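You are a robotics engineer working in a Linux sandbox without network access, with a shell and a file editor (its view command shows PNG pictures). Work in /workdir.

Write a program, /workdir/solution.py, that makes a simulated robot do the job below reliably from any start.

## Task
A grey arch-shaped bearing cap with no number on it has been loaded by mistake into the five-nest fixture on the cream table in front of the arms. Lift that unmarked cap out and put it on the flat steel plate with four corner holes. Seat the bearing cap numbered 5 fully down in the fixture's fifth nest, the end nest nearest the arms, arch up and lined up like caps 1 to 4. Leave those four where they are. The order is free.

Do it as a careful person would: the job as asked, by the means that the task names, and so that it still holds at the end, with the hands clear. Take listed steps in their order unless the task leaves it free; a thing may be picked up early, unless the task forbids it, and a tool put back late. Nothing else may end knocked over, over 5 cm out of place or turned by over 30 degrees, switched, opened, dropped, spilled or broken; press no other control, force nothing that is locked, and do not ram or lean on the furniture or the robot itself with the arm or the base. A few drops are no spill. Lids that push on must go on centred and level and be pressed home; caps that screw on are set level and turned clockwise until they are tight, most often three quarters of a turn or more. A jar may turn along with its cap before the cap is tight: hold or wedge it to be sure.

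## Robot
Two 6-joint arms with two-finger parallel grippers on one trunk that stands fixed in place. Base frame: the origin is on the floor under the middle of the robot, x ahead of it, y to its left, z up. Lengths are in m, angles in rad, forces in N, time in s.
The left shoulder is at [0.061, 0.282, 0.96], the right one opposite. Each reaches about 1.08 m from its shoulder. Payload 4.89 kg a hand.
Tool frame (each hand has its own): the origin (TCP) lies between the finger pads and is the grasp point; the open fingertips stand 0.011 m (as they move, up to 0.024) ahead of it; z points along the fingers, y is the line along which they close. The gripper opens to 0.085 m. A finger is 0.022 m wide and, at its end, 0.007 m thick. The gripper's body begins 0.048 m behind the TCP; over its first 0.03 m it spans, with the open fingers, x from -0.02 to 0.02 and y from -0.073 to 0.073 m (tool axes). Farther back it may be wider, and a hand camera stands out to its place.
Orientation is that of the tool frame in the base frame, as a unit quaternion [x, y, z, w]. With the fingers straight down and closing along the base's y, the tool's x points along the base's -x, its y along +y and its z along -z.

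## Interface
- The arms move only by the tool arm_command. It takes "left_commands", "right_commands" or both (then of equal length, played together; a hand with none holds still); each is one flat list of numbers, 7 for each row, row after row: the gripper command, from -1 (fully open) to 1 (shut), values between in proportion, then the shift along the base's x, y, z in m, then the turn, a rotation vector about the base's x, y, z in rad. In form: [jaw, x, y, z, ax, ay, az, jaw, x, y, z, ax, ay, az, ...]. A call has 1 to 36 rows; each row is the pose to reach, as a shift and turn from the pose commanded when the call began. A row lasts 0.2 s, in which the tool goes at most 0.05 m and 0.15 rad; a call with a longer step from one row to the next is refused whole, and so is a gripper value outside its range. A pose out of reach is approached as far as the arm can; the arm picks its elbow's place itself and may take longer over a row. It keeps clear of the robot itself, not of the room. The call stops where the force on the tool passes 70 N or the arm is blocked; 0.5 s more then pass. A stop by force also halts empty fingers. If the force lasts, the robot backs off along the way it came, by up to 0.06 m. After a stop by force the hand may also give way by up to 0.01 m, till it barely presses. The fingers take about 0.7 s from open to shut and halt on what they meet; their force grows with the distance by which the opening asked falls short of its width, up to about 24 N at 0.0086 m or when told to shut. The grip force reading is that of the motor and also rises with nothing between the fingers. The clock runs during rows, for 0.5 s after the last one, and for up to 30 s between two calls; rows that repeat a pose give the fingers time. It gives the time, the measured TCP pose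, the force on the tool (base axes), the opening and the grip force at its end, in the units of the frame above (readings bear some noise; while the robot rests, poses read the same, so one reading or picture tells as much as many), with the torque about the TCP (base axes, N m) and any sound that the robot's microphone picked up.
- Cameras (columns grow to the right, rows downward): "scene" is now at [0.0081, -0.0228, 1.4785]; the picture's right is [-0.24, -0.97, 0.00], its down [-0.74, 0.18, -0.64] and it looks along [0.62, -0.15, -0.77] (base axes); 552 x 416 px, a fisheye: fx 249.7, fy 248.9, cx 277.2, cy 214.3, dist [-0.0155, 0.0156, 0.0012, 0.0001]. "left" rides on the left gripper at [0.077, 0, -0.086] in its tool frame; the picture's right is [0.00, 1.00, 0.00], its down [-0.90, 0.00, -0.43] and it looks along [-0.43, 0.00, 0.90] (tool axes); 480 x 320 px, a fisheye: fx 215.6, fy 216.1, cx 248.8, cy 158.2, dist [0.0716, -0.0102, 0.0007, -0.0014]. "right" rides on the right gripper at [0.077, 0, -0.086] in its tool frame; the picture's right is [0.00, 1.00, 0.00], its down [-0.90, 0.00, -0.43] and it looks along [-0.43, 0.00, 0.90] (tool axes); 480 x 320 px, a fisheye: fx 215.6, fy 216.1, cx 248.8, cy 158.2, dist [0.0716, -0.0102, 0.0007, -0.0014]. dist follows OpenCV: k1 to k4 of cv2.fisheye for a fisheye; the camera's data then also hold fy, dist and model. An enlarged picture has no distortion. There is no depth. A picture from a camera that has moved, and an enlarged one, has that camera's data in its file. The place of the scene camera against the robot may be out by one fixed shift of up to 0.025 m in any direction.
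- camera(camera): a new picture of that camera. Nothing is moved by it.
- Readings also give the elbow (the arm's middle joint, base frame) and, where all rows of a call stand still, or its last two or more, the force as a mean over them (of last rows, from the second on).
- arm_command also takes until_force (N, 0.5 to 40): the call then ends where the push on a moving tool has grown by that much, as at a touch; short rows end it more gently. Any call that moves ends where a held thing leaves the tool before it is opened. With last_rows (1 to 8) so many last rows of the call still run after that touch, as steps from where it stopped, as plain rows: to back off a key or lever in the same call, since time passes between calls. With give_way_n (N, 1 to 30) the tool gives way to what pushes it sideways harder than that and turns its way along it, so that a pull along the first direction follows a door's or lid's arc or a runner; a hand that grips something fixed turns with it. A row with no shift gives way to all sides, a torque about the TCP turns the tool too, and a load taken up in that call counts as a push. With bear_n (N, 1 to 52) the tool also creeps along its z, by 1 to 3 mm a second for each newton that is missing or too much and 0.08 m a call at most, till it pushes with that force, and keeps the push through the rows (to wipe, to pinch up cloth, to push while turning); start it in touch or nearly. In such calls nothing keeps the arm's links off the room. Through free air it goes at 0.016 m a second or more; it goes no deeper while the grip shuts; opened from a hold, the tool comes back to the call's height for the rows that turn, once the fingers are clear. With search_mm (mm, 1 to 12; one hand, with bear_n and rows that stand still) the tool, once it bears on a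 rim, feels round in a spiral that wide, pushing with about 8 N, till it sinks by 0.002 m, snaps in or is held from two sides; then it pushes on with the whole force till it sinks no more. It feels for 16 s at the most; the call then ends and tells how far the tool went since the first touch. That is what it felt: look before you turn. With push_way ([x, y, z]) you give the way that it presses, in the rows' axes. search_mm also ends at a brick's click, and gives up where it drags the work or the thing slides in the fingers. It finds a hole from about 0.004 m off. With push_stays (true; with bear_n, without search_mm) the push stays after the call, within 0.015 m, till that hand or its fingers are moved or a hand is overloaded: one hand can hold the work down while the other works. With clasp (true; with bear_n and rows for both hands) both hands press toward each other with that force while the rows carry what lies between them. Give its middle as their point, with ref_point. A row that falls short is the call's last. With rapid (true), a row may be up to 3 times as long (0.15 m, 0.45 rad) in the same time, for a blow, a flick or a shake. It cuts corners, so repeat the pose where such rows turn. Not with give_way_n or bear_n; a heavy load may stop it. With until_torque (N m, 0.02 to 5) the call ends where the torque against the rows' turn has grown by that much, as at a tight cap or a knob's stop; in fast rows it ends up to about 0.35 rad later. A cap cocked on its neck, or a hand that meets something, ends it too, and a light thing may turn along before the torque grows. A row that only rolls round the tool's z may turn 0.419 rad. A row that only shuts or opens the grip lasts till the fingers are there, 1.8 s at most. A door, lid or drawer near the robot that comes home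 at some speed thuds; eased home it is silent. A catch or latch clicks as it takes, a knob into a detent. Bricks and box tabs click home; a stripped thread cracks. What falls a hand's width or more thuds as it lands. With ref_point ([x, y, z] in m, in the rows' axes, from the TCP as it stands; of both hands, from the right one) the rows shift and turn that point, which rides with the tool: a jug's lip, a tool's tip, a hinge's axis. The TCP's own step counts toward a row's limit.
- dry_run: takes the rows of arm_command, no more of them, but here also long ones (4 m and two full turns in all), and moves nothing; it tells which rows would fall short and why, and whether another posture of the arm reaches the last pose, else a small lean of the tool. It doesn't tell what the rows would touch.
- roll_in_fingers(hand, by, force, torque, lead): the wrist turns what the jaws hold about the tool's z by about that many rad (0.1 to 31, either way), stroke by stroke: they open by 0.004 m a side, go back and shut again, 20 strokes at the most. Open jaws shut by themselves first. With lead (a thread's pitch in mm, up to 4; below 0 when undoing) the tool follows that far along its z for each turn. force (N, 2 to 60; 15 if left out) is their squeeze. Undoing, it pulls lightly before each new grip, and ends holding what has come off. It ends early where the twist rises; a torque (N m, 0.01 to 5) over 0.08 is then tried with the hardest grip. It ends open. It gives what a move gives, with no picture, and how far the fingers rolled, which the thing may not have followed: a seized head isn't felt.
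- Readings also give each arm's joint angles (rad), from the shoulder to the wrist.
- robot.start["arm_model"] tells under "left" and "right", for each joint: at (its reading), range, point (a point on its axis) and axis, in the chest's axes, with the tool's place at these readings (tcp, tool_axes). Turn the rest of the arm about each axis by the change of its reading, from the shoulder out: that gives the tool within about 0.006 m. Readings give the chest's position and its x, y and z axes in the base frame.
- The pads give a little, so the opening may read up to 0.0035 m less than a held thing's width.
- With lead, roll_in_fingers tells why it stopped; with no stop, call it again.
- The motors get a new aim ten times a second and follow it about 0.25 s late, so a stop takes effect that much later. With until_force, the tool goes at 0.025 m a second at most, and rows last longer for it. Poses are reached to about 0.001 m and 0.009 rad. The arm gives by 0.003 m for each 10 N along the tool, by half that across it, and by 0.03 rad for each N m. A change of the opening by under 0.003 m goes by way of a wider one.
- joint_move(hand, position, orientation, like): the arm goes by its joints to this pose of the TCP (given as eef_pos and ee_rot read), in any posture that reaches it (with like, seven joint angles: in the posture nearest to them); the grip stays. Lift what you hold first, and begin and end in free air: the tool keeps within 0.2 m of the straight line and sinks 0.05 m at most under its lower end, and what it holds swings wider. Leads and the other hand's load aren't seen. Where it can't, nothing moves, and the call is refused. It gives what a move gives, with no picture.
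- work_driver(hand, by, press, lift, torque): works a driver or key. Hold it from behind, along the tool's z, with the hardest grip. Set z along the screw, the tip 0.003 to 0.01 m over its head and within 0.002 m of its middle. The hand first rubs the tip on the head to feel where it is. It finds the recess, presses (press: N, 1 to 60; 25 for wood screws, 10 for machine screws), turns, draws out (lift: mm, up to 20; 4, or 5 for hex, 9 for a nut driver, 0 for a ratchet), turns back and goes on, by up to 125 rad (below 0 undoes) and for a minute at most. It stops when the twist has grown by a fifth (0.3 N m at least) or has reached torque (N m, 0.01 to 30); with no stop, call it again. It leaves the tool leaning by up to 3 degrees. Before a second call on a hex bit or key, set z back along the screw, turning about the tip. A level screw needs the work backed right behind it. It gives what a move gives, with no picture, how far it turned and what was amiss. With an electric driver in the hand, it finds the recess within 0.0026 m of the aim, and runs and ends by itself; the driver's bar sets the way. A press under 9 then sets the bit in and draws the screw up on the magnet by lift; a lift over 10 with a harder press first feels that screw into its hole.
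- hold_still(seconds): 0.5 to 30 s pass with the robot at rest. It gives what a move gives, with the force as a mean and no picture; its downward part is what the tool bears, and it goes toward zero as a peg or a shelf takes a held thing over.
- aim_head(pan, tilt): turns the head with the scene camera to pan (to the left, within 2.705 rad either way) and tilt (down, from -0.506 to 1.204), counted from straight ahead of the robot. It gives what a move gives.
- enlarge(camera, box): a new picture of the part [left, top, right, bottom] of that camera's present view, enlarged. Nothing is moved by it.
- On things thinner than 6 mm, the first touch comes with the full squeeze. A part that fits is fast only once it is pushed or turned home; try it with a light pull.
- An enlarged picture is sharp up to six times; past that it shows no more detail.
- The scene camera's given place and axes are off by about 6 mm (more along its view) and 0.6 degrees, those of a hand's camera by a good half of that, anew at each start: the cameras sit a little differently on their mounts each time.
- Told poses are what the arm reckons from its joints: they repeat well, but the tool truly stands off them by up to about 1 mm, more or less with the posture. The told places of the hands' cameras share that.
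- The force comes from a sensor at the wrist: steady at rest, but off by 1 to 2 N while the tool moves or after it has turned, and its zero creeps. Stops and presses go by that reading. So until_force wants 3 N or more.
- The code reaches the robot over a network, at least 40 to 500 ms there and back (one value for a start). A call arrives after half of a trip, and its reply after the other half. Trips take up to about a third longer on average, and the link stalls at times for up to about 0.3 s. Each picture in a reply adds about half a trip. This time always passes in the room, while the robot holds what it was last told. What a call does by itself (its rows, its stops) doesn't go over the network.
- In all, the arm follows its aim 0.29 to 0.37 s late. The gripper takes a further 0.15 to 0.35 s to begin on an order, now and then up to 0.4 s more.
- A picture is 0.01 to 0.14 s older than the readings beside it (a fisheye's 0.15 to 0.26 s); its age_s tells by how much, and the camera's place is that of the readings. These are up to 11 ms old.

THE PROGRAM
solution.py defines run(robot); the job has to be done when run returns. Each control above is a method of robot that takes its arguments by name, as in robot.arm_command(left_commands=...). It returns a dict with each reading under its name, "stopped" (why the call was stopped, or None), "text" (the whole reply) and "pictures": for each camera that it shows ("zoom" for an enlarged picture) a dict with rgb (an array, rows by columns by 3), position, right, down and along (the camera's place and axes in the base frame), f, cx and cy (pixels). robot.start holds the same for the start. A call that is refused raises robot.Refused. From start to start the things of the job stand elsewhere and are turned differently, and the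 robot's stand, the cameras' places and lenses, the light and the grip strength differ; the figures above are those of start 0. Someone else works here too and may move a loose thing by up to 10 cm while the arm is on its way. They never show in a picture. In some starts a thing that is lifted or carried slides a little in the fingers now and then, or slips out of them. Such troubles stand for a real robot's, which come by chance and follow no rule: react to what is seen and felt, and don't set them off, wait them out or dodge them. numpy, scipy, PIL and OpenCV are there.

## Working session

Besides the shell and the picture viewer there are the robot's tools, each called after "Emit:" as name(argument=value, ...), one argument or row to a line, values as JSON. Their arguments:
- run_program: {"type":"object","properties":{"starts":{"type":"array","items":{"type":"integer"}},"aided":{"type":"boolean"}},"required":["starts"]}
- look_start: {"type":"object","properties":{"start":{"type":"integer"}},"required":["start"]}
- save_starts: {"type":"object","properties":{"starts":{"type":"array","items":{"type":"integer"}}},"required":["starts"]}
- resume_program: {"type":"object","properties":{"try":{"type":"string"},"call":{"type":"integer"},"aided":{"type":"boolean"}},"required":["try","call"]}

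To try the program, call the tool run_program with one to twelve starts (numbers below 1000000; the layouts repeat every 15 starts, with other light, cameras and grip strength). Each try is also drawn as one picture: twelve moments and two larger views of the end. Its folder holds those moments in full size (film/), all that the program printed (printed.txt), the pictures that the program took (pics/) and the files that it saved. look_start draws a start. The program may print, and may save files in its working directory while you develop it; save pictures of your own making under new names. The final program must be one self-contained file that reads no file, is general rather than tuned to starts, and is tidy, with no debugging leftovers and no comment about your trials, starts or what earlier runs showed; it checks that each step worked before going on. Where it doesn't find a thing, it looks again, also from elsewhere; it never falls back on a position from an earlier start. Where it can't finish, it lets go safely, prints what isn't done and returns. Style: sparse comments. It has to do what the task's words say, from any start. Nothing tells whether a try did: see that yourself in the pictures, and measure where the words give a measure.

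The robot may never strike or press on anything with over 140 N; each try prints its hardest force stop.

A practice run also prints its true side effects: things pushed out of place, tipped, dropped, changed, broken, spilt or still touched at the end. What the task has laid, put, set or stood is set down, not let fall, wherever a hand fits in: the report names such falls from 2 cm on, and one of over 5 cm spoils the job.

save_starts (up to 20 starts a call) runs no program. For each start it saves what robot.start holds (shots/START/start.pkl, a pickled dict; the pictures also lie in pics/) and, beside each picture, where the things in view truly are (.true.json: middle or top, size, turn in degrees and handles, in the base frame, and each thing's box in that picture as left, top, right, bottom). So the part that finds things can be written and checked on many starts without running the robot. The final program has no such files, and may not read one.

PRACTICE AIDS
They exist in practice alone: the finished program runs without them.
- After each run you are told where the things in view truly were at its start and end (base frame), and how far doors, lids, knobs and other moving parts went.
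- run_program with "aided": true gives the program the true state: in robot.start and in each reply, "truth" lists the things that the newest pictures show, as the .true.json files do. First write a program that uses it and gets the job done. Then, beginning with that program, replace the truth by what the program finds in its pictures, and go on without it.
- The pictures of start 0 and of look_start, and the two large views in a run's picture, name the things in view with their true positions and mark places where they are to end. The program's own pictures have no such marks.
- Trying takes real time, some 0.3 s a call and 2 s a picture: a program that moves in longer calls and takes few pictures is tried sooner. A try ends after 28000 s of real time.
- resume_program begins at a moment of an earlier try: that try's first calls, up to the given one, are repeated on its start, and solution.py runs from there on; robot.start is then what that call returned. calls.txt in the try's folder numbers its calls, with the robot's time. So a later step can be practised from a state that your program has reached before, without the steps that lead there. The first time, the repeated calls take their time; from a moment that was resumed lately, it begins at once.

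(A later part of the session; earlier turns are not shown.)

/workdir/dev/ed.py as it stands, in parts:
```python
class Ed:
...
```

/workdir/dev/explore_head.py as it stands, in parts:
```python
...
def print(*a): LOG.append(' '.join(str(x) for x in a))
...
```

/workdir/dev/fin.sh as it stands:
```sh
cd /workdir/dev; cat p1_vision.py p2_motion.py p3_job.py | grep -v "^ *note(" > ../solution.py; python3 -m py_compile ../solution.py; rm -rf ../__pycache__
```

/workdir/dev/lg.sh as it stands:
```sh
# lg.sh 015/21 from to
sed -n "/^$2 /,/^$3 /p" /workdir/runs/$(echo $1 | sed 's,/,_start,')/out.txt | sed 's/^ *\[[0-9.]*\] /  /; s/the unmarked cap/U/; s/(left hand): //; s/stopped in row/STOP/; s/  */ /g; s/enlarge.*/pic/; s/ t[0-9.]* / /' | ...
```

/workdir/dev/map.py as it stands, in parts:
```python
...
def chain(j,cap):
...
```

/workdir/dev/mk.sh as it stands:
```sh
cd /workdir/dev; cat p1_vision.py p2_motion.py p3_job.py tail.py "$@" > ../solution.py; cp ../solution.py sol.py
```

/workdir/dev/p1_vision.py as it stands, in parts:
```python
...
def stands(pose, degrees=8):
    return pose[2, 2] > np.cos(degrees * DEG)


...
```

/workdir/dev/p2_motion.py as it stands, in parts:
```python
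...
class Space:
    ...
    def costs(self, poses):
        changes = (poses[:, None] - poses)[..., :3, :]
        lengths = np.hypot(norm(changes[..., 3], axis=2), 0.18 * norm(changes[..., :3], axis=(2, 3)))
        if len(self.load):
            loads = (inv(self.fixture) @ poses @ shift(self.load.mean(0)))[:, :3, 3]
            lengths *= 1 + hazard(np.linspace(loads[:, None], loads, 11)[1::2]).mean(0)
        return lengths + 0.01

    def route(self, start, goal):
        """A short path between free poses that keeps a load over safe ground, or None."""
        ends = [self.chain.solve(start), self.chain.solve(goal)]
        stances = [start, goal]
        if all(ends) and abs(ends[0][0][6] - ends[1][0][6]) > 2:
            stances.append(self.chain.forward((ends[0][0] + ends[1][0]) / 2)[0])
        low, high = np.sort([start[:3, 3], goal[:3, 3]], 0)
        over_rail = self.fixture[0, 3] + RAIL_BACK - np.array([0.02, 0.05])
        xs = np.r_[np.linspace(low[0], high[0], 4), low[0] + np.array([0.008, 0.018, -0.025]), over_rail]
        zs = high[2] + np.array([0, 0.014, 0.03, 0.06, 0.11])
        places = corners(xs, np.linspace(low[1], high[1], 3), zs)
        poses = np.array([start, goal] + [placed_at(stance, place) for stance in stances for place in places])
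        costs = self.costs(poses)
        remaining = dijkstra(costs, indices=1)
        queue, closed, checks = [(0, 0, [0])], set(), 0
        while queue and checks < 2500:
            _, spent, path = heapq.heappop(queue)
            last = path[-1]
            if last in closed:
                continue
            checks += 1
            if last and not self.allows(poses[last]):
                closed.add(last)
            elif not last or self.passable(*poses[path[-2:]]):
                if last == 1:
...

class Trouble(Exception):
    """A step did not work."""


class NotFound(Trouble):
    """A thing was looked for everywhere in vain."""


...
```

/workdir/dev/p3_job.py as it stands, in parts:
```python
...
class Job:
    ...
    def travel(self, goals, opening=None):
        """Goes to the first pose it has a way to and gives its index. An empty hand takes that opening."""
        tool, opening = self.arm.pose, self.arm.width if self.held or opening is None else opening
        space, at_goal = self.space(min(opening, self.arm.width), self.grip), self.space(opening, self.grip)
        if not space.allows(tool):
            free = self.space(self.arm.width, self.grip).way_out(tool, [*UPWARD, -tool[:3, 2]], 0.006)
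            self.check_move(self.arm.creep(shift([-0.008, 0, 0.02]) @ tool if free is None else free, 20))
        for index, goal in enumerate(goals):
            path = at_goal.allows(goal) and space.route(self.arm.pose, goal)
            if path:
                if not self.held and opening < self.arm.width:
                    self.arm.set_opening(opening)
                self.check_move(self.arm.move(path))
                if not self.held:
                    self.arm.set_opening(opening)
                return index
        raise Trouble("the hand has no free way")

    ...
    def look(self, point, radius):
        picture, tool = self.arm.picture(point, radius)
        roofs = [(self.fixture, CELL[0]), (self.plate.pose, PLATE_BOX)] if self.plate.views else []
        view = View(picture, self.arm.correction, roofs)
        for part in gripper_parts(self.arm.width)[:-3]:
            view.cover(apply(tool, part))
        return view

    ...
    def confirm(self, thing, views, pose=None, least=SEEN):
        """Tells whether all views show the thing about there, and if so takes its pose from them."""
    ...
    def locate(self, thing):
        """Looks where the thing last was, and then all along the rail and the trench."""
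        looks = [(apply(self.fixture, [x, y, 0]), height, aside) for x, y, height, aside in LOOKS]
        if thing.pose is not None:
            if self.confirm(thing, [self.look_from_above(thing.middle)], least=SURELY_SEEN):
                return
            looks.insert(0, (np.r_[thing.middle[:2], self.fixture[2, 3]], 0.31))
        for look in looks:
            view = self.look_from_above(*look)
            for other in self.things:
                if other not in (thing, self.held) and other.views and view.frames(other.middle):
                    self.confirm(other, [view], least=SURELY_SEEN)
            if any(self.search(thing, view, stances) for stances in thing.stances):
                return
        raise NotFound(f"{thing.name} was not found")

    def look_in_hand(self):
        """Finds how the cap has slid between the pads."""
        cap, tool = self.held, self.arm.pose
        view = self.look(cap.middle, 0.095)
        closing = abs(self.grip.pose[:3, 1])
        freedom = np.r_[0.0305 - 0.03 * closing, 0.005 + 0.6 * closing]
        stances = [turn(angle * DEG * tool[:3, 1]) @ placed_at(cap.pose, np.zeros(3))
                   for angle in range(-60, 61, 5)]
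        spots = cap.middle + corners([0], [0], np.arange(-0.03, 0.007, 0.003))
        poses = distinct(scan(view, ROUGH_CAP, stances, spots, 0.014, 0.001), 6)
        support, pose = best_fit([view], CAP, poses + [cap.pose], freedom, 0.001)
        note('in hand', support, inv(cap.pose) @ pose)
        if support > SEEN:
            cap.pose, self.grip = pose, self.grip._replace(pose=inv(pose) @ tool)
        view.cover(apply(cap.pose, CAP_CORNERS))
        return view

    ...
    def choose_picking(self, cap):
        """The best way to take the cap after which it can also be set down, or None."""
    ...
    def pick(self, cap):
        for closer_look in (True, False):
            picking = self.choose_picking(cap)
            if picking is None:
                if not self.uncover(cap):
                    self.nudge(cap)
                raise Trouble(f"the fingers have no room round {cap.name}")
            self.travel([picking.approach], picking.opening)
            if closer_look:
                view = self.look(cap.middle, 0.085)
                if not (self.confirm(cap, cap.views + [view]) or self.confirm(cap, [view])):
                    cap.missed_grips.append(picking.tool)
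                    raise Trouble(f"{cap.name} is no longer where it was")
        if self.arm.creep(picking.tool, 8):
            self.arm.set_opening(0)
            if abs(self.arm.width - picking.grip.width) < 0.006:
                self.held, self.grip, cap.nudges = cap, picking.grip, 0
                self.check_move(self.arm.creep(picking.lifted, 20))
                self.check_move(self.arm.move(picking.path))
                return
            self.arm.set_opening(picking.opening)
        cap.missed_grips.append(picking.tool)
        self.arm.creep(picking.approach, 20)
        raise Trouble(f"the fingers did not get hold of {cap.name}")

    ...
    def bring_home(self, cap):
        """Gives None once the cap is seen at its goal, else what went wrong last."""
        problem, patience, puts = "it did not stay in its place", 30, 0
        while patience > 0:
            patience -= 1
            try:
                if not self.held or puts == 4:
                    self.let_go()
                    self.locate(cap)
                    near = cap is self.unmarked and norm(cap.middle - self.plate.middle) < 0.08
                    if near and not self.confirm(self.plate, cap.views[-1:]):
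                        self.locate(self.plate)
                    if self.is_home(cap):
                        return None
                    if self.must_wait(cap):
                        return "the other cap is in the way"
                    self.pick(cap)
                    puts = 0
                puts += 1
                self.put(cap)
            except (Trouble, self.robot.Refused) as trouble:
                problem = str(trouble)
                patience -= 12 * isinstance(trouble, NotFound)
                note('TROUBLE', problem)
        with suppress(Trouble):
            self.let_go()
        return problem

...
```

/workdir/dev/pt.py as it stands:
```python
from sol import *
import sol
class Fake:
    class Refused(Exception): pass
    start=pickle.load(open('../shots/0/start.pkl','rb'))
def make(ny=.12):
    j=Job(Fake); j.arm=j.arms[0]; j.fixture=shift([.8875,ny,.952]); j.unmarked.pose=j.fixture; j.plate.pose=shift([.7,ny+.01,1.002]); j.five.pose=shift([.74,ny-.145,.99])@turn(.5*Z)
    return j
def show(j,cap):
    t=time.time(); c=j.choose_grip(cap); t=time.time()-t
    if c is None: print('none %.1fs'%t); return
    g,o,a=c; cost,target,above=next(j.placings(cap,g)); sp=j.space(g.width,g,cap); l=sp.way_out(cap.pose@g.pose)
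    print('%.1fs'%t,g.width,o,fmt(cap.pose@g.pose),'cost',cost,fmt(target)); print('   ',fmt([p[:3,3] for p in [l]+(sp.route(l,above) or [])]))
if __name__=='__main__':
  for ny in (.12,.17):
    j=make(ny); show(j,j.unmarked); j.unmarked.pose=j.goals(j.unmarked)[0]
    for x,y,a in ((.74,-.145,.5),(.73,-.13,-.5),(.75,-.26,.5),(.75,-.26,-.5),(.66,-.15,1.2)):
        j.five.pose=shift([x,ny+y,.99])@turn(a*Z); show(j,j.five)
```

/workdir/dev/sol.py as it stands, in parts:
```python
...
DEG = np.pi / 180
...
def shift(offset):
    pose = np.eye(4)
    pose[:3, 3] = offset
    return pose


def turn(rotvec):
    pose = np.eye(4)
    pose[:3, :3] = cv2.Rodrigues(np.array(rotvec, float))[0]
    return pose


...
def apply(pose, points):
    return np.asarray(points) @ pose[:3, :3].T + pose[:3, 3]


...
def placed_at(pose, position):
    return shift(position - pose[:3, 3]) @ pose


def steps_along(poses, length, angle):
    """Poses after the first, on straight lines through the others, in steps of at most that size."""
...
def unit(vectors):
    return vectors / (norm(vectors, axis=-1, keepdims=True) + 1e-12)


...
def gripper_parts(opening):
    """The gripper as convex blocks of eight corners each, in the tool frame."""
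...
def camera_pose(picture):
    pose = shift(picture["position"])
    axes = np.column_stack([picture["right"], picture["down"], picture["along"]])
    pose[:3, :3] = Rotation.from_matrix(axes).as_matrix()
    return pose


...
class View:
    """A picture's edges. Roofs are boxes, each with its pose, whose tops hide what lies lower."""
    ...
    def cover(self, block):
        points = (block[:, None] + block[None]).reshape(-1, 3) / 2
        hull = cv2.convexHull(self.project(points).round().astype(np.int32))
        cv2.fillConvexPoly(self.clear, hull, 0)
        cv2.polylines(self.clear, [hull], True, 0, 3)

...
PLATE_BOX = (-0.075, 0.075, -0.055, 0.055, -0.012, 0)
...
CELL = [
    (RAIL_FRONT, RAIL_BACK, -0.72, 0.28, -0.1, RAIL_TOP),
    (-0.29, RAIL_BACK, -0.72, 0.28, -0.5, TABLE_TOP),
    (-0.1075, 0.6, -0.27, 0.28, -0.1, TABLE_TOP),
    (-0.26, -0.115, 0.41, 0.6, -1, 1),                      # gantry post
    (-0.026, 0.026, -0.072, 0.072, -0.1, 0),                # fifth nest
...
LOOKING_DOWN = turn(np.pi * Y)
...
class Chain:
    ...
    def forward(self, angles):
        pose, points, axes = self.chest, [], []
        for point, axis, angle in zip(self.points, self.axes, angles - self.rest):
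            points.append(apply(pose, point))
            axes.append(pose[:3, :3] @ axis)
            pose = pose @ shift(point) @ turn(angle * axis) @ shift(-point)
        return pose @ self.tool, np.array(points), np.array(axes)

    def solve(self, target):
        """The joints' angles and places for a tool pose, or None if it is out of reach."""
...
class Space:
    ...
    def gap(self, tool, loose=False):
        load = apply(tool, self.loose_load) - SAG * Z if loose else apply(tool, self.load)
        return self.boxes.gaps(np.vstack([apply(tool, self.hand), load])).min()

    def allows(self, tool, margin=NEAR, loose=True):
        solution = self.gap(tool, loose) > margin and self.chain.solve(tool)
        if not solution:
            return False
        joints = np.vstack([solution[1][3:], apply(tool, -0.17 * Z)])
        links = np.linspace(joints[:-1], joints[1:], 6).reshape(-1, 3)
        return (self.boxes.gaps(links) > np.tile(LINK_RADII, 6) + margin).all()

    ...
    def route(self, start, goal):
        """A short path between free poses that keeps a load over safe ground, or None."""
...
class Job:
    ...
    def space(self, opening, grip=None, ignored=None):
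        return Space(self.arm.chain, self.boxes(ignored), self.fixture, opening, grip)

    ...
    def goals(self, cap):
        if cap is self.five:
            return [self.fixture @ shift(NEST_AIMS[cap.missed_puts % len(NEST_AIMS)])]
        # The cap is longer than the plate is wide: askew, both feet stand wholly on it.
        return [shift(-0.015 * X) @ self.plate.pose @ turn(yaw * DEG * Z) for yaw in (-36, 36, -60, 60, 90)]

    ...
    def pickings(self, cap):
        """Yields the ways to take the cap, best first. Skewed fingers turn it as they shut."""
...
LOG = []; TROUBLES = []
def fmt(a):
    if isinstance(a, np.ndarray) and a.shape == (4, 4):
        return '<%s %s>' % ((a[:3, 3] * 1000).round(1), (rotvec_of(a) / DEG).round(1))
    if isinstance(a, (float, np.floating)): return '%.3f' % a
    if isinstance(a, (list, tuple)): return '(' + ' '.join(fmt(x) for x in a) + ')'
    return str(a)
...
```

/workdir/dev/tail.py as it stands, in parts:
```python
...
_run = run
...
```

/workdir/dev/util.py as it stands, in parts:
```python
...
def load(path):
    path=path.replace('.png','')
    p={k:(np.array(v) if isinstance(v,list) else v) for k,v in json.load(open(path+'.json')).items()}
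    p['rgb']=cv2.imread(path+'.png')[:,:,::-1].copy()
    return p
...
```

```bash
cd /workdir/dev && sed -n '/^274 /,$p' ../runs/024_start31/out.txt | cut -c1-170 | head -16; cat > r1.py <<'E'
from pt import *
import sys
def setup(run,n):
    st=json.load(open(f'../runs/{run}/start.json')); st['pictures']=Fake.start['pictures']
    class F(Fake): start=st
    j=Job(F); j.arm=j.arms[0]
    L=[r for r in json.load(open(f'../runs/{run}/log.json')) if r['n']<=n and 'left_eef_pos' in r]
    j.arm.reading=L[-1]
    return j
def P(p,r): return shift(np.array(p)/1e3)@turn(np.array(r)*DEG)
if __name__=='__main__':
  for run,n in (('024_start30',999),('024_start31',999),('024_start41',98)):
    j=setup(run,n); print(run,j.arm.reading['left_joint angles'],fmt(j.arm.pose)); s=j.arm.chain.solve(j.arm.pose); print(s and s[0], j.arm.chain.low,j.arm.chain.high,j.arm.chain.roll_limit); print(j.arm.chain.solve(j.arm.home)[0])
E
python3 r1.py; grep -n "hand \|plate\|unmarked" ../runs/024_start41/out.txt | tail -8 | cut -c1-150;  grep -n "hand " ../runs/024_start41/out.txt | head -2
```

```text
274 t861.4 rows 9  at [0.6628, 0.0106, 1.062] F [7.9, -1.3, -7.5] w 0.0291 
275 t862.8 rows 2  at [0.6627, 0.0107, 1.0622] F [7.9, -1.6, -7.4] w 0.0291 
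276 enlarge [186, 33, 436, 283]
   [389.1] in hand 0.774 <[1.1 2.  0.5] [ 0.  -0.5  0.1]>
277 t865.6 rows 2  at [0.663, 0.0131, 1.0611] F [8.0, -1.3, -7.8] w 0.0291 
278 t869.1 rows 14 10 at [0.6616, 0.0132, 1.0122] F [0.1, -0.6, -2.6] w 0.0291 stopped in row 14 (left hand): the force on the tool changed by as much as 
   [389.3] touch True 20.204 <[-0.5 -0.2 -0.6] [-0.1  0.6  0.1]>
279 t870.9 rows 2  at [0.6616, 0.0132, 1.0122] F [0.2, -0.4, 0.1] w 0.0415 
280 t874.0 rows 11 12 at [0.6524, 0.0135, 1.0548] F [-0.1, 0.1, -0.1] w 0.0415 
   [952.2] TROUBLE the hand has no free way
   [1510.8] TROUBLE the hand has no free way
   [2087.7] TROUBLE the hand has no free way
   [2656.8] TROUBLE the hand has no free way
   [3216.4] TROUBLE the hand has no free way
   [3780.0] TROUBLE the hand has no free way
   [4329.1] TROUBLE the hand has no free way
024_start30 [0.4, 0.262, 0.0, 1.655, 2.459, 1.77, -2.812] <[ 659.3   73.4 1086.1] [172.   -1.3  50.8]>
[ 0.3993  0.2609 -0.13    1.6553  2.4586  1.7689 -2.8115] [-2.8371 -1.5281  0.13    0.1649 -1.0219  0.4       -inf] [ 2.8371  1.8248 -0.13    2.7323  4.6348  2.8371     inf] 2.95433
[-0.338  -0.3504 -0.13    1.6768  1.1734  1.1512  1.2019]
024_start31 [0.564, 0.421, 0.0, 1.799, 3.121, 2.028, -2.805] <[ 652.4   13.5 1054.8] [158.8  -0.4  84.5]>
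[ 0.5628  0.4189 -0.13    1.8002  3.1187  2.0262 -2.8058] [-2.8371 -1.5281  0.13    0.1649 -1.0219  0.4       -inf] [ 2.8371  1.8248 -0.13    2.7323  4.6348  2.8371     inf] 2.95433
[-0.338  -0.3498 -0.13    1.6772  1.1737  1.1524  1.2016]
024_start41 [0.061, 0.579, 0.0, 1.141, 1.932, 1.136, 1.635] <[ 808.3  137.6 1063.1] [ 114.2 -119.3   37.2]>
[ 0.0615  0.5796 -0.13    1.1416  1.9322  1.1361  1.6354] [-2.8371 -1.5281  0.13    0.1649 -1.0219  0.4       -inf] [ 2.8371  1.8248 -0.13    2.7323  4.6348  2.8371     inf] 2.95433
[-0.3358 -0.3495 -0.13    1.677   1.1757  1.154   1.2038]
78:   [28.3] confirm the plate (0.588) <[ 699.7  127.9 1004.5] [-0.   0.  -0.5]>
108:   [38.9] in hand 0.672 <[ 0.1 -0.6  0.1] [-1.2  0.   0.4]>
152:   [104.4] TROUBLE the hand has no free way
158:   [137.0] TROUBLE the hand has no free way
164:   [169.7] TROUBLE the hand has no free way
170:   [201.4] TROUBLE the hand has no free way
176:   [233.4] TROUBLE the hand has no free way
182:   [267.1] TROUBLE the hand has no free way
13:   [14.2] hand 0.652 <[886.6 117.3 956.5] [-0.  -0.   0.1]>
40:   [24.1] in hand 0.790 <[ 0.1  1.6 -0.1] [-1.  -0.1  0.2]>
```

```bash
cd /workdir/dev && cat > r2.py <<'E'
from r1 import *
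def why(sp,pose):
    g=sp.gap(pose,True); s=sp.chain.solve(pose)
    return '%s g%.0f %s'%('ok' if sp.allows(pose) else 'NO',g*1e3,(s[0] if s else sp.chain.angles).round(2))
j=setup('024_start30',999); j.fixture=shift([.8863,.1707,.951]); j.plate.pose=shift([.7,.18,1.003]); j.unmarked.pose=j.goals(j.unmarked)[0]; j.five.pose=j.fixture@shift([-.182,-.14,.05])@turn(90*DEG*Y)@shift(-.03*Z)
sp=j.space(.0548); start=j.arm.pose; point=j.five.middle
eye=point+.21*Z+.04*X; goal=shift(eye)@turn(np.cross(Z,unit(eye-point)))@LOOKING_DOWN@inv(j.arm.mount)
print(why(sp,start)); print(why(sp,goal))
ends=[sp.chain.solve(start),sp.chain.solve(goal)]
print(ends[0] and ends[0][0],ends[1] and ends[1][0])
mid=sp.chain.forward((ends[0][0]+ends[1][0])/2)[0]; print(fmt(mid))
up=shift(.11*Z)@start
for p in steps_along([start,up,placed_at(mid,up[:3,3]),placed_at(goal,up[:3,3]),goal],.04,.3): print(why(sp,p))
t=time.time(); print(sp.route(start,goal) is not None,time.time()-t)
E
timeout 300 python3 r2.py
```

```text
ok g15 [ 0.4   0.26 -0.13  1.66  2.46  1.77 -2.81]
ok g15 [ 0.13  0.74 -0.13  0.83  1.45  1.11  1.71]
[ 0.3993  0.2613 -0.13    1.6549  2.4586  1.769  -2.8118] [ 0.1255  0.7429 -0.13    0.8334  1.4537  1.1069  1.7114]
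<[ 730.1   67.9 1050.2] [ 67.  152.8  -8.5]>
ok g44 [ 0.4   0.23 -0.13  1.59  2.37  1.77 -2.81]
ok g75 [ 0.4   0.22 -0.13  1.52  2.28  1.77 -2.81]
ok g112 [ 0.4   0.21 -0.13  1.43  2.18  1.77 -2.81]
ok g108 [ 0.41  0.24 -0.13  1.37  2.08  1.79 -2.5 ]
ok g106 [ 0.41  0.26 -0.13  1.3   1.96  1.79 -2.19]
ok g105 [ 0.4   0.29 -0.13  1.23  1.86  1.77 -1.89]
ok g105 [ 0.38  0.32 -0.13  1.17  1.76  1.72 -1.61]
ok g107 [ 0.36  0.33 -0.13  1.12  1.7   1.66 -1.33]
ok g108 [ 0.34  0.34 -0.13  1.1   1.66  1.59 -1.06]
ok g110 [ 0.31  0.34 -0.13  1.1   1.65  1.52 -0.8 ]
ok g113 [ 0.28  0.32 -0.13  1.13  1.66  1.44 -0.53]
ok g111 [ 0.29  0.36 -0.13  1.05  1.57  1.45 -0.26]
ok g110 [ 0.28  0.4  -0.13  0.98  1.47  1.44 -0.  ]
ok g110 [ 0.27  0.44 -0.13  0.9   1.38  1.42  0.25]
ok g109 [ 0.26  0.47 -0.13  0.85  1.3   1.38  0.5 ]
ok g109 [ 0.24  0.5  -0.13  0.81  1.24  1.33  0.75]
ok g110 [ 0.22  0.51 -0.13  0.79  1.21  1.28  1.  ]
ok g112 [ 0.2   0.5  -0.13  0.81  1.2   1.22  1.24]
ok g109 [ 0.18  0.48 -0.13  0.85  1.22  1.16  1.49]
ok g106 [ 0.17  0.46 -0.13  0.91  1.26  1.1   1.76]
ok g76 [ 0.16  0.5  -0.13  0.92  1.31  1.1   1.75]
ok g61 [ 0.15  0.56 -0.13  0.91  1.36  1.1   1.74]
ok g48 [ 0.14  0.61 -0.13  0.9   1.39  1.11  1.73]
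ok g40 [ 0.13  0.68 -0.13  0.87  1.43  1.11  1.72]
ok g15 [ 0.13  0.74 -0.13  0.83  1.45  1.11  1.71]
False 11.901244163513184
```

```bash
cd /workdir/dev && cat ed.py && python3 - <<'E'
from ed import Ed
e=Ed('p2_motion.py')
e('''        stances = [start, goal]
        if all(ends) and abs(ends[0][0][6] - ends[1][0][6]) > 2:
''','''        stances, roll = [start, goal], abs(ends[0][0][6] - ends[1][0][6]) if all(ends) else 0
        if roll > 2:
''')
e('''        costs = self.costs(poses)
''','''        costs, kinds = self.costs(poses), np.r_[0, 1, np.repeat(range(len(stances)), len(places))]
        if roll > 2.8:
            # The shorter turn would cross the wrist's stop.
            costs[kinds[:, None] + kinds == 1] = np.inf
''')
e('''        while queue and checks < 2500:
''','''        while queue and queue[0][0] < np.inf and checks < 2500:
''')
e('''class Trouble(Exception):
    """A step did not work."""


class NotFound(Trouble):
    """A thing was looked for everywhere in vain."""
''','''class Trouble(Exception):
    """A step did not work. The greater its weight, the less another try is worth."""

    def __init__(self, message, weight=1):
        super().__init__(message)
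        self.weight = weight
''')
e=Ed('p3_job.py')
e('''        for index, goal in enumerate(goals):
            path = at_goal.allows(goal) and space.route(self.arm.pose, goal)
''','''        for index in itertools.islice((i for i, goal in enumerate(goals) if at_goal.allows(goal)), 4):
            path = space.route(self.arm.pose, goals[index])
''')
e('''raise Trouble("the hand has no free way")''','''raise Trouble("the hand has no free way", 4)''')
e('''raise NotFound(f"{thing.name} was not found")''','''raise Trouble(f"{thing.name} was not found", 13)''')
e('''            self.travel([picking.approach], picking.opening)
            if closer_look:
                view = self.look(cap.middle, 0.085)
                if not (self.confirm(cap, cap.views + [view]) or self.confirm(cap, [view])):
                    cap.missed_grips.append(picking.tool)
                    raise Trouble(f"{cap.name} is no longer where it was")
''','''            try:
                self.travel([picking.approach], picking.opening)
                if closer_look:
                    self.look_closely(cap)
            except Trouble:
                cap.missed_grips.append(picking.tool)
                raise
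''')
e('''    def look_in_hand(self):''','''    def look_closely(self, cap):
        view = self.look(cap.middle, 0.085)
        if not (self.confirm(cap, cap.views + [view]) or self.confirm(cap, [view])):
            raise Trouble(f"{cap.name} is no longer where it was")

    def look_in_hand(self):''')
e('''                patience -= 12 * isinstance(trouble, NotFound)
''','''                patience -= getattr(trouble, "weight", 1) - 1
''')
E
sh mk.sh; sh fin.sh; timeout 300 python3 r2.py | tail -1; cat > r3.py <<'E'
from r1 import *
j=setup('024_start41',98); j.fixture=shift([.8873,.1186,.9524]); j.plate.pose=shift([.7,.128,1.003]); j.unmarked.pose=j.goals(j.unmarked)[0]; j.five.pose=P([827.3,105.6,990.8],[4.7,-179.9,-0.3])
t=time.time(); c=j.choose_picking(j.five); print(time.time()-t, fmt(c.grip.pose)); sp=j.space(c.opening)
print(sp.allows(c.approach), sp.chain.solve(c.approach)[0], sp.chain.solve(j.arm.pose)[0])
t=time.time(); r=sp.route(j.arm.pose,c.approach); print(r and fmt(r),time.time()-t)
E
timeout 300 python3 r3.py
```

```text
class Ed:
    def __init__(s,f): s.f=f; s.s=open(f).read()
    def __call__(s,a,b):
        assert s.s.count(a)==1,(s.s.count(a),a)
        s.s=s.s.replace(a,b); open(s.f,'w').write(s.s)
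    def between(s,a,b,new):
        i=s.s.index(a); j=s.s.index(b,i+1) if b else len(s.s)
        s.s=s.s[:i]+new+s.s[j:]; open(s.f,'w').write(s.s)
True 0.14759516716003418
22.629387855529785 <[ -0.6 -40.5 -12.9] [  0. -21.  -0.]>
True [ 0.3126  0.7011 -0.13    0.9844  2.0283  1.7018  0.3415] [ 0.0615  0.5797 -0.13    1.1413  1.9321  1.1359  1.6355]
(<[ 826.3   64.8 1047.4] [ -4.1 159.    1. ]>) 0.04522967338562012
```

```bash
cd /workdir/dev && nproc && cat > r3.py <<'E'
from r1 import *
j=setup('024_start41',98); j.fixture=shift([.8873,.1186,.9524]); j.plate.pose=shift([.68,.128,1.003]); j.unmarked.pose=j.goals(j.unmarked)[0]; j.five.pose=P([827.3,105.6,990.8],[4.7,-179.9,-0.3])
for c in itertools.islice(j.pickings(j.five),12):
    sp=j.space(c.opening); t=time.time(); r=sp.route(j.arm.pose,c.approach)
    print(fmt(c.grip.pose),sp.allows(c.approach), sp.chain.solve(c.approach)[0].round(2), r and len(r),'%.1f'%(time.time()-t))
E
timeout 500 python3 r3.py
```

```text
2
<[  4.5  40.5 -12.6] [  54.1   -0.  -171.7]> True [ 0.23  0.53 -0.13  1.4   2.52  1.74 -2.91] 2 0.1
<[  2.  -40.5 -12.9] [  43.5   -0.  -174.7]> True [ 0.33  0.65 -0.13  1.13  2.24  1.75 -2.8 ] 2 0.1
<[  2.   40.5 -12.9] [  43.5   -0.  -174.7]> True [ 0.22  0.56 -0.13  1.29  2.31  1.7  -2.9 ] 2 0.1
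<[  8.5  40.5 -12.6] [  54.1   -0.  -171.7]> True [ 0.23  0.52 -0.13  1.41  2.52  1.74 -2.91] 2 0.1
<[  4.5  40.5 -12.6] [  54.1   -0.  -171.7]> True [ 0.23  0.53 -0.13  1.4   2.52  1.74 -2.91] 2 0.1
<[  2.  -40.5 -12.9] [  0. -28.  -0.]> True [ 0.33  0.65 -0.13  1.13  2.24  1.75  0.34] 1 0.0
<[  4.5 -40.5 -12.6] [  0. -35.  -0.]> True [ 0.34  0.62 -0.13  1.25  2.44  1.8   0.33] 1 0.0
<[  6.  -40.5 -12.9] [  43.5   -0.  -174.7]> True [ 0.33  0.64 -0.13  1.14  2.24  1.75 -2.8 ] 2 0.1
<[  6.   40.5 -12.9] [  43.5   -0.  -174.7]> True [ 0.22  0.55 -0.13  1.3   2.32  1.7  -2.9 ] 2 0.1
<[  4.5 -40.5 -12.6] [  54.1   -0.  -171.7]> True [ 0.34  0.62 -0.13  1.25  2.44  1.8  -2.81] 2 0.1
<[  4.5  40.5 -12.6] [  54.1   -0.  -171.7]> True [ 0.23  0.53 -0.13  1.4   2.52  1.74 -2.91] 2 0.1
<[ -0.6 -40.5 -12.9] [  32.8   -0.  -177. ]> True [ 0.31  0.7  -0.13  0.98  2.03  1.7  -2.8 ] 2 0.1
```

```bash
cd /workdir/dev && python3 - <<'E'
from ed import Ed
e=Ed('p3_job.py')
e('''        least, best, seen = np.inf, None, set()
''','''        least, best, seen, dead_ends = np.inf, None, set(), 0
''')
e('''            if picking.cost > least - 0.5 or (best and picking.cost > best.cost + 1.7):
''','''            if picking.cost > least - 0.5 or (best and picking.cost > best.cost + 1.7) or dead_ends > 12:
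''')
e('''                        least, best = cost, picking._replace(path=path)
''','''                        least, best = cost, picking._replace(path=path)
                    dead_ends += path is None
''')
e=Ed('p1_vision.py')
e('''    """The plate turned about a corner; a cap one boss further, or leaning the other way."""''','''    """The plate turned about a corner; a cap one boss further, leaning otherwise or upside down."""''')
e('''    rolls = () if stands(pose) else (-40, -25, 25, 40)''','''    rolls = (180,) if stands(pose) else (-40, -25, 25, 40, 180)''')
e=Ed('tail.py')
e('''def note(*a):
''','''class TooLong(BaseException): pass
import signal
def _alarm(*a): raise TooLong()
def note(*a):
''')
e('''    try: _run(robot)
    except Exception: print''','''    try: signal.signal(signal.SIGALRM, _alarm); signal.alarm(1200)
    except Exception as x: print('no alarm', x)
    try: _run(robot)
    except (Exception, TooLong): print''')
E
sh mk.sh; sh fin.sh; cat util.py vt.py | head -60; grep -n "pads" ../runs/024_start31/out.txt
```

```text
import numpy as np, json, cv2, pickle
from scipy.spatial.transform import Rotation as Rot
from scipy.optimize import least_squares
def load(path):
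    path=path.replace('.png','')
    p={k:(np.array(v) if isinstance(v,list) else v) for k,v in json.load(open(path+'.json')).items()}
    p['rgb']=cv2.imread(path+'.png')[:,:,::-1].copy()
    return p
def proj(p,X):
    d=np.asarray(X,float)-p['position']
    x,y,z=d@p['right'],d@p['down'],d@p['along']
    if 'dist' in p:
        r=np.hypot(x,y)+1e-12; th=np.arctan2(r,z); k=p['dist']
        s=th*(1+k[0]*th**2+k[1]*th**4+k[2]*th**6+k[3]*th**8)/r
    else: s=1/z
    return np.stack([p['cx']+p['f']*s*x,p['cy']+p.get('fy',p['f'])*s*y],-1)
def ray(p,uv):
    uv=np.asarray(uv,float)
    x=(uv[...,0]-p['cx'])/p['f']; y=(uv[...,1]-p['cy'])/p.get('fy',p['f'])
    if 'dist' in p:
        td=np.hypot(x,y)+1e-12; th=td.copy(); k=p['dist']
        for _ in range(20): th=td/(1+k[0]*th**2+k[1]*th**4+k[2]*th**6+k[3]*th**8)
        x,y,z=np.sin(th)*x/td,np.sin(th)*y/td,np.cos(th)
    else: z=np.ones_like(x)
    d=x[...,None]*p['right']+y[...,None]*p['down']+z[...,None]*p['along']
    return d/np.linalg.norm(d,axis=-1,keepdims=True)
def onplane(p,uv,val,ax=2):
    d=ray(p,uv); t=(val-p['position'][ax])/d[...,ax]
    return p['position']+t[...,None]*d
def tri(obs):
    A=np.zeros((3,3)); b=np.zeros(3)
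    for p,uv in obs:
        d=ray(p,uv); M=np.eye(3)-np.outer(d,d); A+=M; b+=M@p['position']
    return np.linalg.solve(A,b)
def fk(m,q):
    R=np.eye(3); t=np.zeros(3); pts=[]
    for i in range(7):
        a=np.array(m['axis'][i]); p=np.array(m['point'][i])
        pts.append(R@p+t+[0,0,.96])
        Ri=Rot.from_rotvec(a*(q[i]-m['at'][i])).as_matrix()
        t=t+R@(p-Ri@p); R=R@Ri
    return R@np.array(m['tcp'])+t+[0,0,.96], R@np.array(m['tool_axes']).T, np.array(pts)
def ik(m,P,Rm,q0=None):
    q0=np.array(m['at'] if q0 is None else q0); lo,hi=np.array(m['range']).T
    def f(q):
        p,R,_=fk(m,q); return np.r_[p-P,0.3*Rot.from_matrix(R@Rm.T).as_rotvec(),q[2]]
    lo[2]=-9; hi[2]=9; s=least_squares(f,q0,bounds=(lo-1e-6,hi+1e-6)); return s.x,np.linalg.norm(s.fun)
def grip_R(yaw,lean):
    z=np.array([0,-np.sin(lean),-np.cos(lean)]); x=np.array([0,-np.cos(lean),np.sin(lean)])
    return Rot.from_euler('z',yaw).as_matrix()@np.c_[x,np.cross(z,x),z]
def ortho(p,origin,ax_u,ax_v,w,h,res):
    U,V=np.meshgrid((np.arange(w)-w//2)*res,(np.arange(h)-h//2)*res)
    X=np.array(origin)+U[...,None]*np.array(ax_u)+V[...,None]*np.array(ax_v)
    uv=proj(p,X).astype(np.float32)
    return cv2.remap(p['rgb'],uv[...,0],uv[...,1],cv2.INTER_CUBIC)
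def save(n,im): cv2.imwrite(n,im[:,:,::-1] if im.ndim==3 else im)
def sheet(ims,cols,size=None):
    if size: ims=[cv2.resize(i,None,fx=size/max(i.shape[:2]),fy=size/max(i.shape[:2]),interpolation=cv2.INTER_AREA) for i in ims]
    H=max(i.shape[0] for i in ims); W=max(i.shape[1] for i in ims); rows=-(-len(ims)//cols)
    out=np.zeros((rows*H,cols*W,3),np.uint8)
10:   [12.1] pads 0.789 <[ 2.4 -1.   0.9] [-0.  -0.2  0.5]>
```

```bash
cd /workdir/dev && cat > r4.py <<'E'
from r1 import *
from util import load
j=setup('024_start31',245); j.fixture=shift([.8869,.1701,.9516]); j.plate.pose=P([681.2,178.7,1008],[0,0,0]); j.plate.views=[1]; j.unmarked.pose=j.goals(j.unmarked)[0]
C=P([2.4,-1,.9],[0,-.2,.5]); roofs=[(j.fixture,CELL[0]),(j.plate.pose,PLATE_BOX)]
vs=[View(load('../runs/024_start31/pics/%d_zoom'%n),C,roofs) for n in (246,248)]
for v in vs:
    tool=camera_pose(v.picture)@inv(j.arm.mount)
    for part in gripper_parts(.085)[:-3]: v.cover(apply(tool,part))
print(j.confirm(j.five,vs,P([793.6,42.4,945],[-13.8,-2.3,17.5]))); print(LOG)
E
timeout 500 python3 r4.py; sh lg.sh 024/31 20 159 | grep -v "^[0-9]* pic" | head -90
```

```text
21 rows 12 20 at [0.8871, 0.1724, 1.0494] F [-0.6, -0.3, -6.9] w 0.0239 
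22 rows 10 at [0.714, 0.1797, 1.0817] F [1.5, -0.1, -0.4] w 0.0000 STOP 10 the held thing left the tool; the comman
 TROUBLE U slipped out of the fingers
23 rows 6 at [0.7325, 0.2095, 1.1223] F [-0.9, 0.3, -1.5] w 0.0000 
 confirm U (0.109) <[704.4 172.7 985. ] [-10.9 -9.4 -33.8]>
26 rows 3 at [0.7381, 0.21, 1.1519] F [-0.8, -0.6, -1.8] w 0.0853 
 confirm cap 5 (0.872) <[733.7 40.5 991.1] [-0. -0.3 3.5]>
 confirm the plate (0.921) <[ 698. 179.8 1004.1] [-0. -0. -0.4]>
 search U 45 0.874 <[786. 141.8 929.1] [ 0.5 -0.8 -7.7]>
 confirm U (0.874) <[786. 141.8 929.1] [ 0.5 -0.8 -7.7]>
 home? U <[ 87.7 -37.7 -75.5] [ 0. -0. -7.2]>
 grip inf None
 uncover 0.013 0
29 rows 6 at [0.7875, 0.1787, 1.0438] F [-1.7, -0.1, -1.9] w 0.0000 
30 rows 7 5 at [0.7875, 0.1797, 1.0189] F [-0.4, -0.2, -0.2] w 0.0000 
31 rows 7 30 at [0.7596, 0.1796, 1.0204] F [5.6, -0.2, 1.4] w 0.0000 
32 rows 9 20 at [0.7856, 0.1786, 1.042] F [-0.3, 0.2, 0.0] w 0.0000 
 TROUBLE the fingers have no room round U
33 rows 6 at [0.8053, 0.1742, 1.0595] F [0.5, 0.8, 0.6] w 0.0000 
 confirm U (0.830) <[784.6 142.2 929.1] [-0.3 -0.6 -7.7]>
 home? U <[106.9 -36.6 -74.8] [-0. -0. -7.3]>
 grip inf None
 nudge (0 0.044 0.049) 0 <[0. 0. 0.] [-127.3 127.3 -0. ]> [0.026 0.0138 0. ]
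37 rows 6 at [0.7898, 0.1854, 1.038] F [-0.4, 0.0, 0.3] w 0.0000 
38 rows 11 5 at [0.7898, 0.1855, 1.002] F [0.1, 0.3, 1.2] w 0.0000 STOP 10 the force on the tool changed by as much
39 rows 9 at [0.8162, 0.1999, 0.9966] F [-0.1, 0.3, -0.4] w 0.0000 
40 rows 10 20 at [0.8159, 0.1993, 1.0386] F [-0.3, 0.0, 0.0] w 0.0000 
 TROUBLE the fingers have no room round U
41 rows 6 at [0.8033, 0.1749, 1.0602] F [1.3, 0.1, 0.6] w 0.0000 
 confirm U (0.829) <[784. 144.2 929.1] [-0.2 -0.4 -6.1]>
 home? U <[106.3 -34.7 -74.9] [-0. -0. -5.7]>
 grip inf None
 nudge (0 0.044 0.049) 0 <[0. 0. 0.] [-127.3 127.3 -0. ]> [0.052 0. 0. ]
45 rows 6 at [0.7885, 0.1877, 1.0377] F [-0.3, -0.3, 0.6] w 0.0000 
46 rows 11 5 at [0.7878, 0.1881, 1.0018] F [-0.5, 0.2, 2.0] w 0.0000 STOP 10 the force on the tool changed by as mu
47 rows 15 at [0.8405, 0.1883, 0.9783] F [0.2, -0.2, 0.1] w 0.0000 
48 rows 14 20 at [0.84, 0.1876, 1.0382] F [-0.1, 0.4, -0.3] w 0.0000 
 TROUBLE the fingers have no room round U
49 rows 6 at [0.8029, 0.1771, 1.0597] F [0.5, 0.3, -0.2] w 0.0000 
 confirm U (0.203) <[772.9 148.7 912.7] [ 4. 11.7 -10.2]>
52 rows 5 at [0.8082, 0.1765, 1.152] F [0.5, 0.6, 0.2] w 0.0849 
 confirm cap 5 (0.750) <[733.3 41.4 990.7] [ 0.3 -0.7 2.2]>
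 confirm the plate (0.829) <[ 680. 180.2 1003.2] [-0. -0. -0.1]>
 search U 45 0.282 <[767.3 68.6 920.1] [10.4 9. -1.1]>
 search U 1872 0.590 <[765.2 143.7 940.6] [-0.1 71.9 0. ]>
54 rows 5 at [0.8128, 0.1766, 1.0511] F [0.8, 0.6, 0.1] w 0.0849 
 confirm U (0.585 0.463) <[765.2 143.8 940.3] [-0. 71.4 -0. ]>
 home? U <[ 85.3 -36.3 -63. ] [-0.1 71.4 0.1]>
 grip inf None
 nudge (-0.012 0 0.036) 0 <[0. 0. 0.] [-127.3 127.3 -0. ]> [0. 0.04 0. ]
57 rows 6 at [0.7955, 0.1438, 1.0236] F [0.1, 0.2, -0.7] w 0.0000 
58 rows 11 5 at [0.7961, 0.1437, 0.9862] F [-0.9, 0.0, 1.0] w 0.0000 STOP 11 the force on the tool changed by as mu
59 rows 12 at [0.7948, 0.1812, 0.9867] F [-5.8, -6.2, 10.2] w 0.0000 
60 rows 9 20 at [0.7964, 0.1861, 1.0185] F [0.5, 0.5, 0.3] w 0.0000 
 TROUBLE the fingers have no room round U
61 rows 6 at [0.8119, 0.1763, 1.0508] F [1.1, 1.3, 0.6] w 0.0000 
 confirm U (0.147) <[767.1 144.9 965.2] [-12.7 82.7 -6.6]>
64 rows 5 at [0.8182, 0.1765, 1.1523] F [1.0, 1.0, 0.9] w 0.0853 
 confirm cap 5 (0.769) <[733.3 41.2 990.5] [ 0.3 -1.4 1.9]>
 confirm the plate (0.860) <[ 679.9 180. 1003.4] [-0. 0. -0.]>
 search U 45 0.320 <[ 809.7 69.4 1011.5] [-39.4 2.8 5.1]>
 search U 1872 0.599 <[764.9 173. 942.1] [ 0.1 73.1 0.1]>
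66 rows 5 at [0.8121, 0.2052, 1.0517] F [1.0, 1.2, 0.5] w 0.0853 
 confirm U (0.586 0.487) <[764.8 173.3 941.2] [ 0.8 72.3 0.6]>
 home? U <[ 84.9 -6.7 -62.3] [ 0.8 72.3 0.7]>
 grip inf None
 TROUBLE the fingers have no room round U
 confirm U (0.595) <[764.5 173.7 940.5] [ 1.3 71.3 1. ]>
70 rows 5 at [0.8169, 0.2055, 1.1518] F [1.4, 1.7, 0.5] w 0.0853 
 confirm cap 5 (0.804) <[733.4 41.1 992.7] [-0.3 0.2 2.9]>
 confirm the plate (0.961) <[ 679.8 180. 1003.6] [-0. 0. -0.1]>
 search U 45 0.591 <[764.9 173.1 942.1] [ 0.5 73. 0.5]>
72 rows 5 at [0.8125, 0.2058, 1.0518] F [0.8, 0.1, 0.7] w 0.0853 
 confirm U (0.583 0.451) <[764.8 173.6 942. ] [ 1.4 72.6 1. ]>
 home? U <[ 85.1 -6.3 -61.5] [ 1.3 72.6 1.1]>
 grip inf None
 nudge (-0.012 0 0.036) 0 <[0. 0. 0.] [-127.3 127.3 -0. ]> [ 0.026 -0.0016 0. ]
75 rows 6 at [0.7951, 0.1727, 1.0246] F [1.0, 0.5, 0.7] w 0.0000 
76 rows 11 5 at [0.7961, 0.1727, 0.9873] F [-1.1, -0.1, 1.5] w 0.0000 STOP 10 the force on the tool changed by as m
77 rows 8 at [0.8227, 0.1721, 0.9884] F [0.8, 1.4, 8.9] w 0.0000 
78 rows 9 20 at [0.8206, 0.17, 1.02] F [0.0, 0.2, -0.5] w 0.0000 
 TROUBLE the fingers have no room round U
79 rows 6 at [0.8124, 0.2064, 1.0523] F [0.7, 0.4, -0.1] w 0.0000 
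 confirm U (0.602) <[764.9 172.1 939.8] [ 1.1 70.2 0.7]>
 home? U <[ 85.1 -7.8 -63.8] [ 1. 70.2 0.9]>
 grip inf None
 nudge (-0.012 0 0.036) 0 <[0. 0. 0.] [-127.3 127.3 -0. ]> [0.052 0. 0. ]
83 rows 6 at [0.7938, 0.1721, 1.0241] F [0.2, 0.7, -0.1] w 0.0000 
84 rows 11 5 at [0.795, 0.171, 0.9868] F [-0.6, -0.3, 1.1] w 0.0000 STOP 10 the force on the tool changed by as muc
85 rows 15 at [0.8464, 0.171, 0.9801] F [-1.1, -0.2, 6.6] w 0.0000 Traceback (most recent call last):
  File "/workdir/dev/r4.py", line 5, in <module>
    vs=[View(load('../runs/024_start31/pics/%d_zoom'%n),C,roofs) for n in (246,248)]
             ~~~~^^^^^^^^^^^^^^^^^^^^^^^^^^^^^^^^^^^^^^
  File "/workdir/dev/util.py", line 6, in load
    p={k:(np.array(v) if isinstance(v,list) else v) for k,v in json.load(open(path+'.json')).items()}
                                                                         ~~~~^^^^^^^^^^^^^^
FileNotFoundError: [Errno 2] No such file or directory: '../runs/024_start31/pics/248_zoom.json'
```

```bash
cd /workdir/dev && ls ../runs/024_start31/pics | grep png | tail -22 | tr '\n' ' '; sed -i 's/for n in (246,248)/for n in (246,)/' r4.py; timeout 500 python3 r4.py; sh lg.sh 024/31 85 159 | grep -v "^[0-9]* pic" | grep -v "^[0-9]* rows" | head -50
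```

```text
234_zoom.png 243_zoom.png 246_zoom.png 253_zoom.png 261_zoom.png 263_zoom.png 266_zoom.png 275_zoom.png 277_zoom.png 279_zoom.png 281_zoom.png 284_zoom.png 286_zoom.png 288_zoom.png 290_zoom.png 293_zoom.png 302_zoom.png 304_zoom.png 306_zoom.png 309_zoom.png 312_zoom.png 321_zoom.png False
['   [0.9] confirm cap 5 (0.090) <[790.1  36.3 949.5] [-20.5  -0.9  12.7]>']
 TROUBLE the fingers have no room round U
 confirm U (0.143) <[762.8 173.2 940.3] [-1.3 56. 0.7]>
 confirm cap 5 (0.854) <[733.3 41.3 992. ] [-0.2 0.3 3. ]>
 confirm the plate (0.975) <[ 679.8 180.2 1003.2] [-0. 0. -0.1]>
 search U 45 0.288 <[768.2 63.7 925. ] [-8.8 9.4 0.2]>
 search U 1872 0.748 <[795.4 172.2 962.2] [ 0.6 108.5 -0.7]>
 confirm U (0.696 0.555) <[795.2 172.1 959.7] [ 0.9 109.7 -1.3]>
 home? U <[115.4 -7.9 -43.5] [ 0.8 109.7 -1.2]>
 grip 24.568 (0.032 <[-14.5 40.5 2.1] [ 0. 91. 0.]> 0.060)
 confirm U (0.625 0.607 0.617) <[794.6 172.3 961.4] [ -0.2 109.3 -1.4]>
 grip 24.559 (0.032 <[-14.5 40.5 2.1] [ 0. 91. 0.]> 0.060)
 in hand 0.666 <[-0.9 -1.7 2. ] [-0.5 3. -0.2]>
 touch True 20.176 <[ 2.2 0.1 -0.3] [-0.1 -0.9 -0.5]>
 confirm U (0.594) <[676.7 333.9 997.6] [ 0.9 89.3 1.5]>
 confirm the plate (0.767) <[ 680.5 179.4 1007.1] [-0. -0. -0.2]>
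 search U 45 0.688 <[ 677.1 331.9 1000.6] [ 0.5 88.3 0.3]>
 confirm U (0.690 0.586) <[ 677.1 331.6 1001. ] [ 0.8 88. 0.4]>
 home? U <[ -3.9 152.1 -6.1] [ 0.6 88. 0.6]>
 grip 13.346 (0.033 <[-13.9 0. 41. ] [-69.3 69.3 -69.3]> 0.061)
 confirm U (0.668 0.566 0.486) <[ 677.1 332. 1000.4] [ 0.3 88. 0.2]>
 grip 13.342 (0.033 <[-13.9 0. 41. ] [-69.3 69.3 -69.3]> 0.061)
 in hand 0.571 <[-3.6 -1.5 -1.8] [ 0.2 -0.1 -0.9]>
 touch True 11.143 <[-0.3 0.2 0. ] [-0.3 -0.6 -0.1]>
 confirm U (0.813) <[670.2 32.3 988.8] [ 0.4 -2. 0.6]>
 home? U <[ -11.3 -147.5 -17.9] [ 0. -0. 0.9]>
 grip -0.304 (0.024 <[ 0. 2.4 50. ] [ 111.6 -111.6 27.8]> 0.052)
 confirm U (0.823 0.666) <[670.2 32.5 989. ] [ 0.4 -2.1 0.6]>
 grip -0.305 (0.024 <[ 0. 2.4 50. ] [ 111.6 -111.6 27.8]> 0.052)
 in hand 0.740 <[-0.2 0.5 1.8] [-0.3 -0.1 0. ]>
 confirm the plate (0.787) <[ 679.4 179.9 1004.5] [-0. -0. 0.]>
 touch True 0.002 <[ 0.1 -0.1 -2.2] [ 0.1 0.1 -0.3]>
 confirm U (0.817) <[ 664. 177.7 1000.8] [ -0.9 -0. -36.2]>
 confirm the plate (0.587) <[ 680.4 180. 1005.3] [-0. -0. -0.]>
 home? U <[-16.1 -1.7 -4. ] [ -0. -0. -36.2]>
 confirm cap 5 (0.851) <[732.6 41.6 989.4] [ 0.1 -0.3 2.4]>
 grip -0.477 (0.024 <[ 0. 2.4 50. ] [ 111.6 -111.6 27.8]> 0.052)
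 confirm cap 5 (0.848 0.582) <[732.5 42.1 989.3] [ 0.6 -0.3 2.3]>
 grip -0.477 (0.024 <[ 0. 2.4 50. ] [ 111.6 -111.6 27.8]> 0.052)
```

```bash
cd /workdir/dev && sh mk.sh && python3 -m py_compile ../solution.py && rm -rf ../__pycache__
```

```text
(no output)
```

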